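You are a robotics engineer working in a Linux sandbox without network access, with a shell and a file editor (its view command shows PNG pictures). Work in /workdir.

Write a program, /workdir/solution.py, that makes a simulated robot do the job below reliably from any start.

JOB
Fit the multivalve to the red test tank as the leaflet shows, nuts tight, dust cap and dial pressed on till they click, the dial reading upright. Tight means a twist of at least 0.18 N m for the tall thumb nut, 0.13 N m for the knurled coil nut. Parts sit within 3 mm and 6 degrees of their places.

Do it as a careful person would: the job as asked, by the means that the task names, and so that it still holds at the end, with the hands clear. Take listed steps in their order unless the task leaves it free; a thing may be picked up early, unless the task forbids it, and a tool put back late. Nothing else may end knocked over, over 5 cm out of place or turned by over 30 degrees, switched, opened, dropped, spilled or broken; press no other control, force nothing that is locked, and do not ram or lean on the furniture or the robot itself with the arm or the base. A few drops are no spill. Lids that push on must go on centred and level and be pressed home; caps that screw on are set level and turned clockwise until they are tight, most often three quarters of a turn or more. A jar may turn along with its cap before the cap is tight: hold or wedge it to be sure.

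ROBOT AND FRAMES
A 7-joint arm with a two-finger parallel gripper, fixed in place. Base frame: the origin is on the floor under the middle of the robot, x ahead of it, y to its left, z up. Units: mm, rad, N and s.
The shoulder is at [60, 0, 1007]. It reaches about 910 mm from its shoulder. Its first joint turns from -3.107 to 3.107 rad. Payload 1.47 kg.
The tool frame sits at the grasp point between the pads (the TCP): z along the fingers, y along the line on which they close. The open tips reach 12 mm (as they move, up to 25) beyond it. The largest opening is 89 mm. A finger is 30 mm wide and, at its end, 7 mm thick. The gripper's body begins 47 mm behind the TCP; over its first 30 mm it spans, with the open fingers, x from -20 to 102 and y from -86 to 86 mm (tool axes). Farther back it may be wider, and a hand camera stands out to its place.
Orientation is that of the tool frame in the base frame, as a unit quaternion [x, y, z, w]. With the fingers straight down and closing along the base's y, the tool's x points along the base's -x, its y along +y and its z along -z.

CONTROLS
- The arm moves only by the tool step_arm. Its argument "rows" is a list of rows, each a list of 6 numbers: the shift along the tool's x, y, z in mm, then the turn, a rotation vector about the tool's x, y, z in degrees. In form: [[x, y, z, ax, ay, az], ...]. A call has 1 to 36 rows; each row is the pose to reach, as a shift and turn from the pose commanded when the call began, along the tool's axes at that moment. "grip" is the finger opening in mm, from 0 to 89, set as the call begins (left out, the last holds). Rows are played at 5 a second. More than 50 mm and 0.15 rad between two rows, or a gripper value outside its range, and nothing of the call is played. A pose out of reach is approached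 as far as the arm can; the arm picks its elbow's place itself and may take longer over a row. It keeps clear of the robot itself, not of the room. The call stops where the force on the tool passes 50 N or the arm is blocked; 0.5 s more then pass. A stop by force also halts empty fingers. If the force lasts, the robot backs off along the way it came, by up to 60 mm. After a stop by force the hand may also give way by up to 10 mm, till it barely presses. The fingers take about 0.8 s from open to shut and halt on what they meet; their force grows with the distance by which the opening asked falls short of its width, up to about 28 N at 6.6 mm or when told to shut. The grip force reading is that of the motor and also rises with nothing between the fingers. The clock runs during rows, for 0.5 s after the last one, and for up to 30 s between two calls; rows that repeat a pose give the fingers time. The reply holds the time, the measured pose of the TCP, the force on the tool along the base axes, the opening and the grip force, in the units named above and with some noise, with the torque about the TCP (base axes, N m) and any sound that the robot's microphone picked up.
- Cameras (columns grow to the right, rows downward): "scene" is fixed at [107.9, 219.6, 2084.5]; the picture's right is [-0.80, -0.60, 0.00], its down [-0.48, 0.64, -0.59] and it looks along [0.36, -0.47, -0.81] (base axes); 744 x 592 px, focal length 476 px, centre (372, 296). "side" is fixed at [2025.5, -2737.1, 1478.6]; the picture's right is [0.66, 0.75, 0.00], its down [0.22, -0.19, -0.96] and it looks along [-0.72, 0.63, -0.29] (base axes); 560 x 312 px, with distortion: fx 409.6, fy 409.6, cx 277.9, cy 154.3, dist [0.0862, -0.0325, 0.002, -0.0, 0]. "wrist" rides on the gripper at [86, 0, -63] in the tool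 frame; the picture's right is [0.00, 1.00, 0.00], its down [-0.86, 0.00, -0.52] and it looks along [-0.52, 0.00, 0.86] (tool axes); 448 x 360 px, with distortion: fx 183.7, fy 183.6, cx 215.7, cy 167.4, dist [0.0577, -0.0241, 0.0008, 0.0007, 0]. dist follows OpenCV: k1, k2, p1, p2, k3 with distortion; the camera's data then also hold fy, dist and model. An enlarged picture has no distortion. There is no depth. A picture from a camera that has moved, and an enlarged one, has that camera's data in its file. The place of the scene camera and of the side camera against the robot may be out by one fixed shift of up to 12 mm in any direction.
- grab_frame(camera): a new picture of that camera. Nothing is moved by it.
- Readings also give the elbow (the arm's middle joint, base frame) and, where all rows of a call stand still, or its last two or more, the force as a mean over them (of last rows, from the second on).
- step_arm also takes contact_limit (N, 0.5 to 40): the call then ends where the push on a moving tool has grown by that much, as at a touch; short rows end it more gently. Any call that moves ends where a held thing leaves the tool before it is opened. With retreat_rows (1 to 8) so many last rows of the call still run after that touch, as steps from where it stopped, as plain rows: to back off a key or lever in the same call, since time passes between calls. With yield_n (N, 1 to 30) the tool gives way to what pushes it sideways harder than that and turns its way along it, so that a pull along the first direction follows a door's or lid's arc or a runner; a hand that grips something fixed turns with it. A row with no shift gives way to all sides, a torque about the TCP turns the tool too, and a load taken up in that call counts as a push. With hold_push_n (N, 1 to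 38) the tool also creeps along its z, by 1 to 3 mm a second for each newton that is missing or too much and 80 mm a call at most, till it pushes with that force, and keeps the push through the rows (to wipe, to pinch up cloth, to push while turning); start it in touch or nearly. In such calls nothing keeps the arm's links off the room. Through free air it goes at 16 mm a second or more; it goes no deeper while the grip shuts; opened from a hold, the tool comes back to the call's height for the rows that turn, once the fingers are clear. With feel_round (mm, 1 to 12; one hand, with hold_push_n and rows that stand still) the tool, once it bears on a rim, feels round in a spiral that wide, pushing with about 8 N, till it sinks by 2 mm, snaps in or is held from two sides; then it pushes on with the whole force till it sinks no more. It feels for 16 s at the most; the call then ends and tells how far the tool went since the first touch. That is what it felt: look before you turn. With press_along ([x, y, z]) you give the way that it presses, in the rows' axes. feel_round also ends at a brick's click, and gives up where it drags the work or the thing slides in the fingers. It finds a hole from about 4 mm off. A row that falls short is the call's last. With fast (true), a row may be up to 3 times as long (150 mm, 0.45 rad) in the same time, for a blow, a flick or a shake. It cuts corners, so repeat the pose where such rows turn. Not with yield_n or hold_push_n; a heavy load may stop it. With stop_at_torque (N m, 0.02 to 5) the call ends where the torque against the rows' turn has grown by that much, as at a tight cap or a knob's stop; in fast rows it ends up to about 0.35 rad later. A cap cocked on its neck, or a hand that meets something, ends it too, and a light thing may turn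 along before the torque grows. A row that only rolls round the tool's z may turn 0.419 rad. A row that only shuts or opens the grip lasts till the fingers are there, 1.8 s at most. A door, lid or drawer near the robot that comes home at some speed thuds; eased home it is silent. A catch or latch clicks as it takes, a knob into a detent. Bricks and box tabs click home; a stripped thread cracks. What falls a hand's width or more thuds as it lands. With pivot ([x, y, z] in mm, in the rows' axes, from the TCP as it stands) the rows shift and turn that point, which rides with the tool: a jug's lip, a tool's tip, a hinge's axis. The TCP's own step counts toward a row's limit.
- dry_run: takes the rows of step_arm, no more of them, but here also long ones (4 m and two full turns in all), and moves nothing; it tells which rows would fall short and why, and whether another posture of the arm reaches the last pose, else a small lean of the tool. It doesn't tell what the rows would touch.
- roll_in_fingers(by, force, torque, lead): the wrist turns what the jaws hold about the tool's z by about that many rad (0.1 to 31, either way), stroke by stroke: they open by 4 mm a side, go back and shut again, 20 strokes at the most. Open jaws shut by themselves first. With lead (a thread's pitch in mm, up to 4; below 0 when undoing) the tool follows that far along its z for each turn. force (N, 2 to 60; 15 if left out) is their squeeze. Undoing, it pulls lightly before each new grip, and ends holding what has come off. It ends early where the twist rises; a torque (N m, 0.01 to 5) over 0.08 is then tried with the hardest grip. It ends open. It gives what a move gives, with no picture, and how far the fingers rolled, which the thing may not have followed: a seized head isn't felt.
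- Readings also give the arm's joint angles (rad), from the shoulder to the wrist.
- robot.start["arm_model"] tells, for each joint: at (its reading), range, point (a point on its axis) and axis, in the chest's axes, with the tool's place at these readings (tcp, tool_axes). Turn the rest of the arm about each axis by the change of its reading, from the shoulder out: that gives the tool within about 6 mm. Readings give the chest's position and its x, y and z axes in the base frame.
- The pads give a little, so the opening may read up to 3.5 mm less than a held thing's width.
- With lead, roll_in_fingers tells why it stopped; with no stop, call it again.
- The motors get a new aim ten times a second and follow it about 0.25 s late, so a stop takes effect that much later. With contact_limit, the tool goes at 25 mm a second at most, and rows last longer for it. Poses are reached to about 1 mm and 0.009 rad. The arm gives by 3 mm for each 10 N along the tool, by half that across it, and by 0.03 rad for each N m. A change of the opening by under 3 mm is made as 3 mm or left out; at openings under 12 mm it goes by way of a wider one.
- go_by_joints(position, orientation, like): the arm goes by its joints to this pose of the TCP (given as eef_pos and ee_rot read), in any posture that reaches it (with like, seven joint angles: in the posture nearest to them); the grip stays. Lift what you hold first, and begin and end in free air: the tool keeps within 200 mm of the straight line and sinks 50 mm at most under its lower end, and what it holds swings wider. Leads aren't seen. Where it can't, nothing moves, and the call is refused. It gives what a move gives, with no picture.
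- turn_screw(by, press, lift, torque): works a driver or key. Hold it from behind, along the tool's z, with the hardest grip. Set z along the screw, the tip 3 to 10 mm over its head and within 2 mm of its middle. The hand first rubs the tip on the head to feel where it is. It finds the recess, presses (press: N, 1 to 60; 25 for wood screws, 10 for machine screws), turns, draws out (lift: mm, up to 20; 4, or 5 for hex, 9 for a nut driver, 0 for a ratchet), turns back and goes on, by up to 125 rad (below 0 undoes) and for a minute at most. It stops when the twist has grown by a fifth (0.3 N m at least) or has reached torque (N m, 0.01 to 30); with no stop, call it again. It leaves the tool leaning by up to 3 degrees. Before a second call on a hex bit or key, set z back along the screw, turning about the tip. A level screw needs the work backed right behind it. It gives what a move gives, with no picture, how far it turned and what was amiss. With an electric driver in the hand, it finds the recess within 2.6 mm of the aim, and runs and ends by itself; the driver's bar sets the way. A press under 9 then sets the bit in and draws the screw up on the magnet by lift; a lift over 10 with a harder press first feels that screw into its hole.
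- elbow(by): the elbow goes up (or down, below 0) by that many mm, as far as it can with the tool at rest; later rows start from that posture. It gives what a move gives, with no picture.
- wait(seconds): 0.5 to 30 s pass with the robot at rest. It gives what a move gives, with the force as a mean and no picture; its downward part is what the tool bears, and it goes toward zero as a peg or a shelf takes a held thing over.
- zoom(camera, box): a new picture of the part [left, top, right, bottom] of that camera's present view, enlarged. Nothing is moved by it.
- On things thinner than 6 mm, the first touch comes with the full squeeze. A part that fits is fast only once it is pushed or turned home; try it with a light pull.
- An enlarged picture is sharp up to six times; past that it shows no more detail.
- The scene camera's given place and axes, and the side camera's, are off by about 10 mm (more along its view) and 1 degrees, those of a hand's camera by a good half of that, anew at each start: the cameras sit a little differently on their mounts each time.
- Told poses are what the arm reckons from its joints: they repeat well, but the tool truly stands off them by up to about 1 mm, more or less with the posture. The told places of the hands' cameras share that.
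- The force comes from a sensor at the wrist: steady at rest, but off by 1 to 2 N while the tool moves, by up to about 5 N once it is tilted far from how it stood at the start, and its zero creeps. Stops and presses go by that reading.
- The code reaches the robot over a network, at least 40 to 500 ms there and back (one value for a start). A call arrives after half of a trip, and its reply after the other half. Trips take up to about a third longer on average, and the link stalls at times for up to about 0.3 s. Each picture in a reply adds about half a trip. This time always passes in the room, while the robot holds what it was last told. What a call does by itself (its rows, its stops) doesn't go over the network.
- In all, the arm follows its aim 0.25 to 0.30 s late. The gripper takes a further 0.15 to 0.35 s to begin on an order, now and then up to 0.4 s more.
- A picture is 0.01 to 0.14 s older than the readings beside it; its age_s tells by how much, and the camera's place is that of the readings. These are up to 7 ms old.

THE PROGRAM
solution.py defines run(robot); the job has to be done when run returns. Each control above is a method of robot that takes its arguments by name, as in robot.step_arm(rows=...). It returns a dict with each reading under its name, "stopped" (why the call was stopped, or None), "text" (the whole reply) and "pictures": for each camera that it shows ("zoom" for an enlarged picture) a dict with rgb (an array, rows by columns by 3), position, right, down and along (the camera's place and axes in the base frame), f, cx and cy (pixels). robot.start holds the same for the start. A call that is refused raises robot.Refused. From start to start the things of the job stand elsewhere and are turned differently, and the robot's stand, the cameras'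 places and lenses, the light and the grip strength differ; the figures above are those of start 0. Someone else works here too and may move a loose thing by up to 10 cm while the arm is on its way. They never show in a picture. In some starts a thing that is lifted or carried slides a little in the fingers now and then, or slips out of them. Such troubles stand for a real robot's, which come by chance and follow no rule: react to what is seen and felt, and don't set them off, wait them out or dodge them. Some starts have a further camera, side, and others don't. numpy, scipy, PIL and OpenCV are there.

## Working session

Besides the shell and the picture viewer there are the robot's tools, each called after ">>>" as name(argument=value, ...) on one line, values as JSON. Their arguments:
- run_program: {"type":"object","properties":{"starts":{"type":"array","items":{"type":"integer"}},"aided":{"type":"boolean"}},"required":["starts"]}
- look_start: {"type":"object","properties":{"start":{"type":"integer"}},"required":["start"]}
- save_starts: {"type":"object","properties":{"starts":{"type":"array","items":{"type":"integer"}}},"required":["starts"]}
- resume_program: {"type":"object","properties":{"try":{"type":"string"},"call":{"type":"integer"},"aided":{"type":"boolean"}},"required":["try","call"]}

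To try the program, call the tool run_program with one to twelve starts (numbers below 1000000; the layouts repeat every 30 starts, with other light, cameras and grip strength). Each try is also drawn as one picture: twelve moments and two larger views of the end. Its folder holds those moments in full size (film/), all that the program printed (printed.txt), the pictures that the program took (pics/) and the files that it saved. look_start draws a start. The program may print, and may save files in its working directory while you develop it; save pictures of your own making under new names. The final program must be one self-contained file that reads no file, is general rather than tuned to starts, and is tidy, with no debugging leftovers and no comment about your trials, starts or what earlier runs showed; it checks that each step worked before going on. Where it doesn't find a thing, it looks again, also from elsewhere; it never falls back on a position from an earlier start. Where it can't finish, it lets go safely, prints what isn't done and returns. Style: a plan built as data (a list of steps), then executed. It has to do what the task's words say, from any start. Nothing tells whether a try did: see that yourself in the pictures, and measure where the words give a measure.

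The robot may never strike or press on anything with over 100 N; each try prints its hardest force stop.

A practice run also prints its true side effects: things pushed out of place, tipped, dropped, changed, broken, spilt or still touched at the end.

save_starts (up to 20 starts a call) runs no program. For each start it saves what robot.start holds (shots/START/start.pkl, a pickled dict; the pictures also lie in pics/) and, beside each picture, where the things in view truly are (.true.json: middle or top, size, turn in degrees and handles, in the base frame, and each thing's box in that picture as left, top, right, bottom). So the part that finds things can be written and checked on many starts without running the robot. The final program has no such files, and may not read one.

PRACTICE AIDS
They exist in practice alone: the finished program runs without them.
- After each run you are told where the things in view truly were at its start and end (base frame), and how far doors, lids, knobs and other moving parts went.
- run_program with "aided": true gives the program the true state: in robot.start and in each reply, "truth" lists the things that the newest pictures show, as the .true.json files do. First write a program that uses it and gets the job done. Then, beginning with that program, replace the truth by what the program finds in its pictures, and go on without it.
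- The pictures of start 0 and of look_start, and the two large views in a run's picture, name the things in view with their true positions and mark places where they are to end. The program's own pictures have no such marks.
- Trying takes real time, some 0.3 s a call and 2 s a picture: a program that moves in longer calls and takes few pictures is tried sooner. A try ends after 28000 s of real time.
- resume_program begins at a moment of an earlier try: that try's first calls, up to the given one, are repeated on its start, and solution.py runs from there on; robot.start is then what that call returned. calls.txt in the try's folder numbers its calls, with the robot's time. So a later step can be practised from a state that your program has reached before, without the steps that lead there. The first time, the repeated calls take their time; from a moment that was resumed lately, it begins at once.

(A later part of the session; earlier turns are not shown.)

View /workdir/runs/063_start339/film.png

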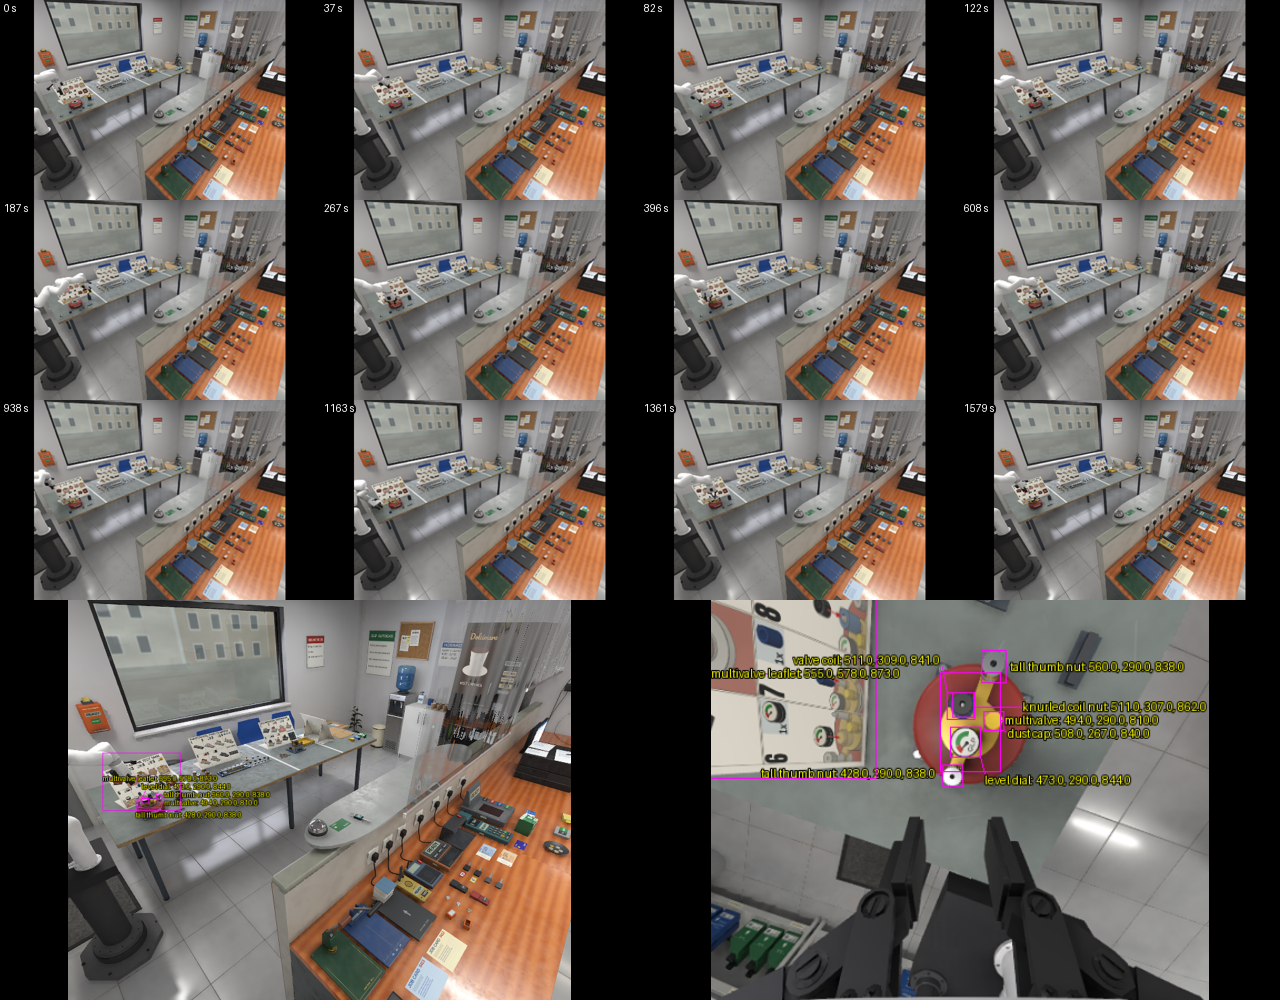

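View /workdir/runs/063_start338/film.png

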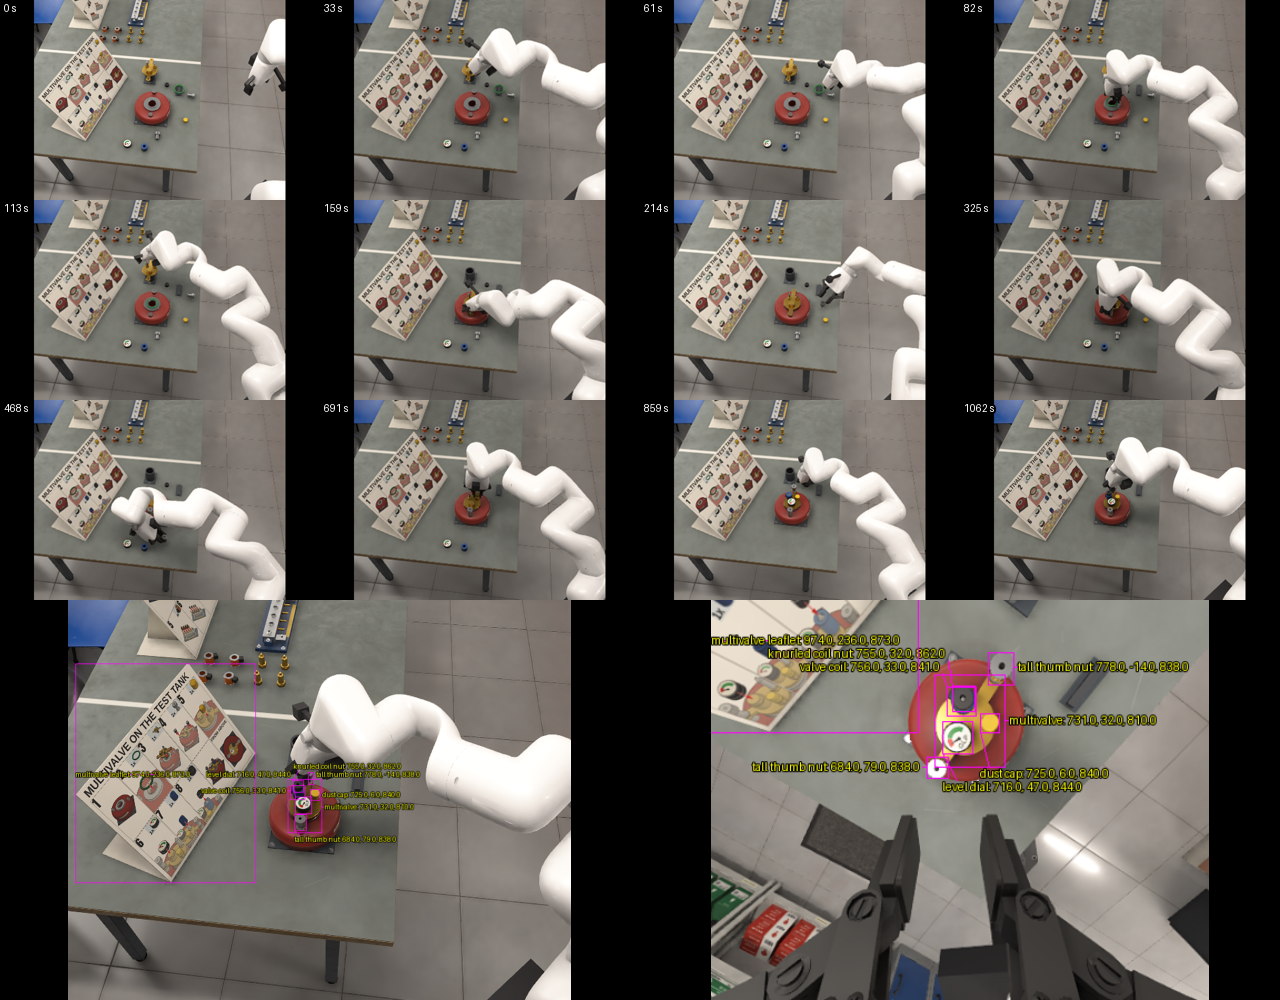

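```bash
cd /workdir && python3 - <<'EOF'
import glob
from PIL import Image, ImageDraw
W=Image.new('RGB',(4*440,3*340))
for k,s in enumerate(range(336,348)):
    im=Image.open(f'runs/063_start{s}/film.png').convert('RGB').crop((740,600,1180,940)); ImageDraw.Draw(im).text((4,325),str(s),fill='cyan'); W.paste(im,(k%4*440,k//4*340))
W.save('/tmp/ends063.png')
EOF
grep -h Setback runs/063_*/printed.txt | sort | uniq -c; grep -c "slipped" runs/063_*/printed.txt | grep -v ':0'; grep -c "no longer where" runs/063_*/printed.txt | grep -v ':0'; grep -l "Not done" runs/063_*/printed.txt; cmp solution.py runs/063_start347/solution.py && echo "solution.py is the version that was run"
```

```text
      1 Setback: the arm did not get through: it fell short.
      1 Setback: the dial is no longer where it was seen.
      1 Setback: the dust cap does not sit right.
      2 Setback: the dust cap is no longer where it was seen.
      7 Setback: the part slipped out of the fingers.
      1 Setback: the thumb nut had to be pulled into the open.
      5 Setback: the thumb nut is no longer where it was seen.
runs/063_start339/printed.txt:3
runs/063_start341/printed.txt:2
runs/063_start345/printed.txt:1
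runs/063_start347/printed.txt:1
runs/063_start336/printed.txt:1
runs/063_start339/printed.txt:2
runs/063_start342/printed.txt:1
runs/063_start344/printed.txt:1
runs/063_start345/printed.txt:1
runs/063_start347/printed.txt:2
solution.py is the version that was run
```

View /tmp/ends063.png

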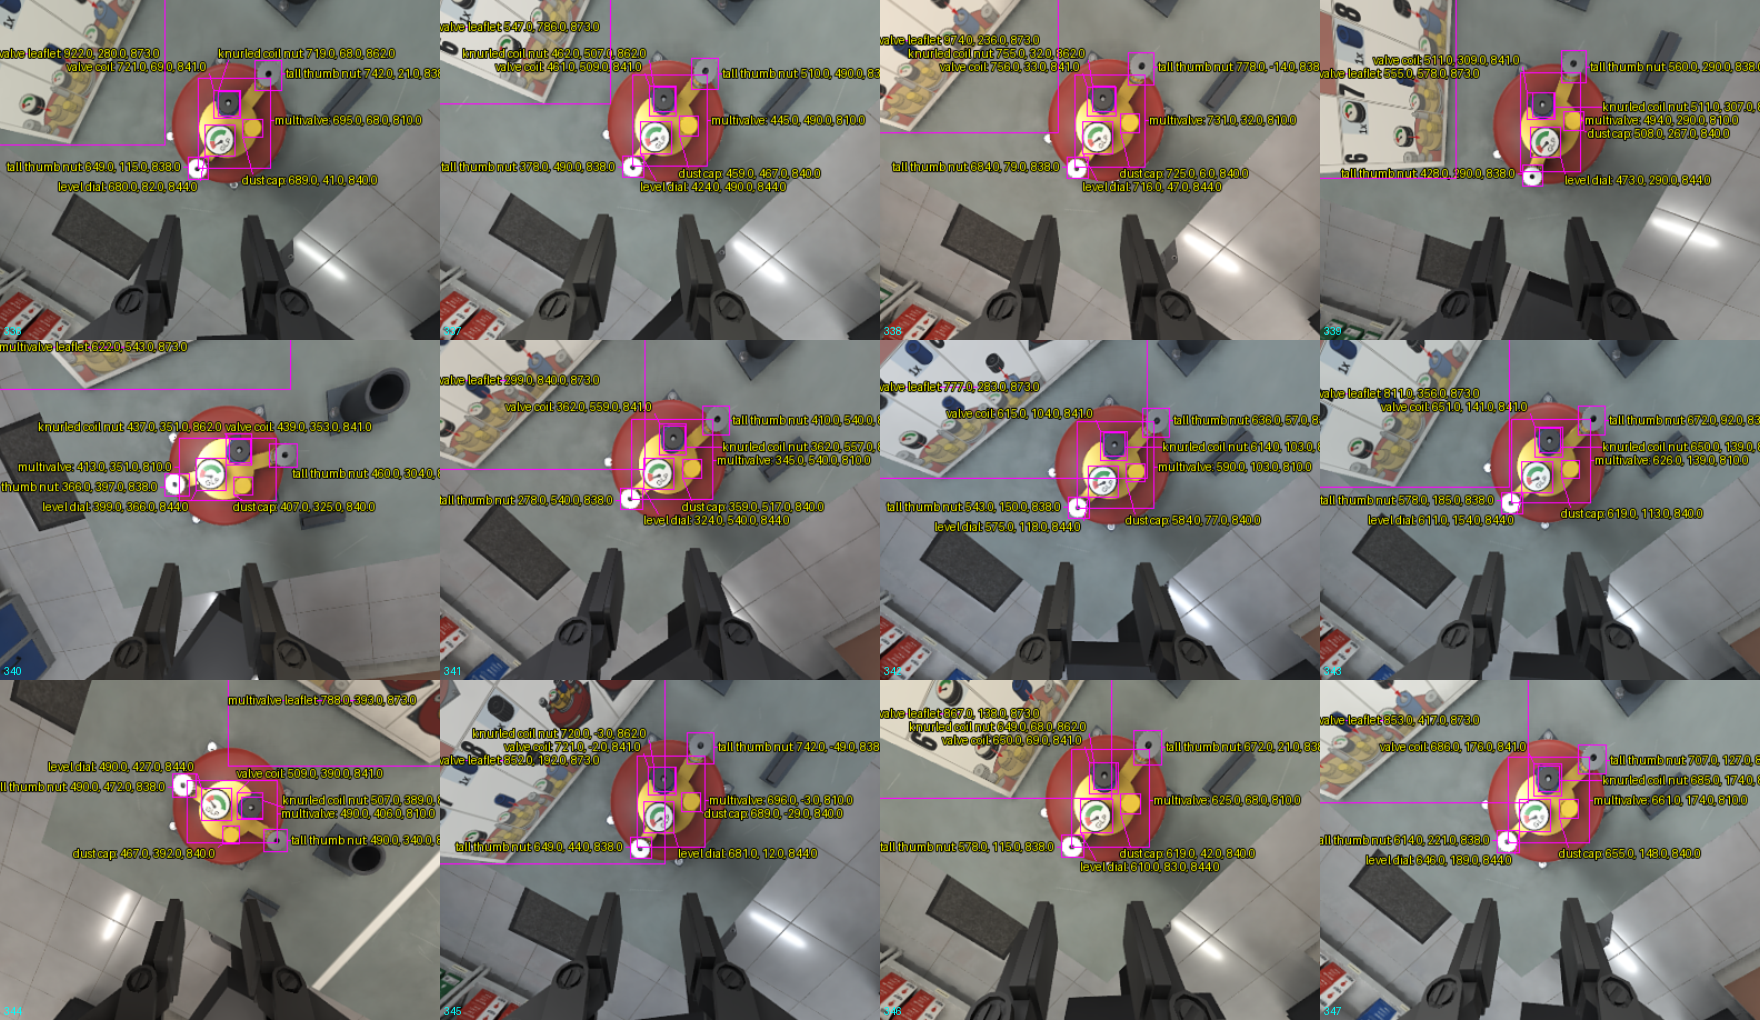

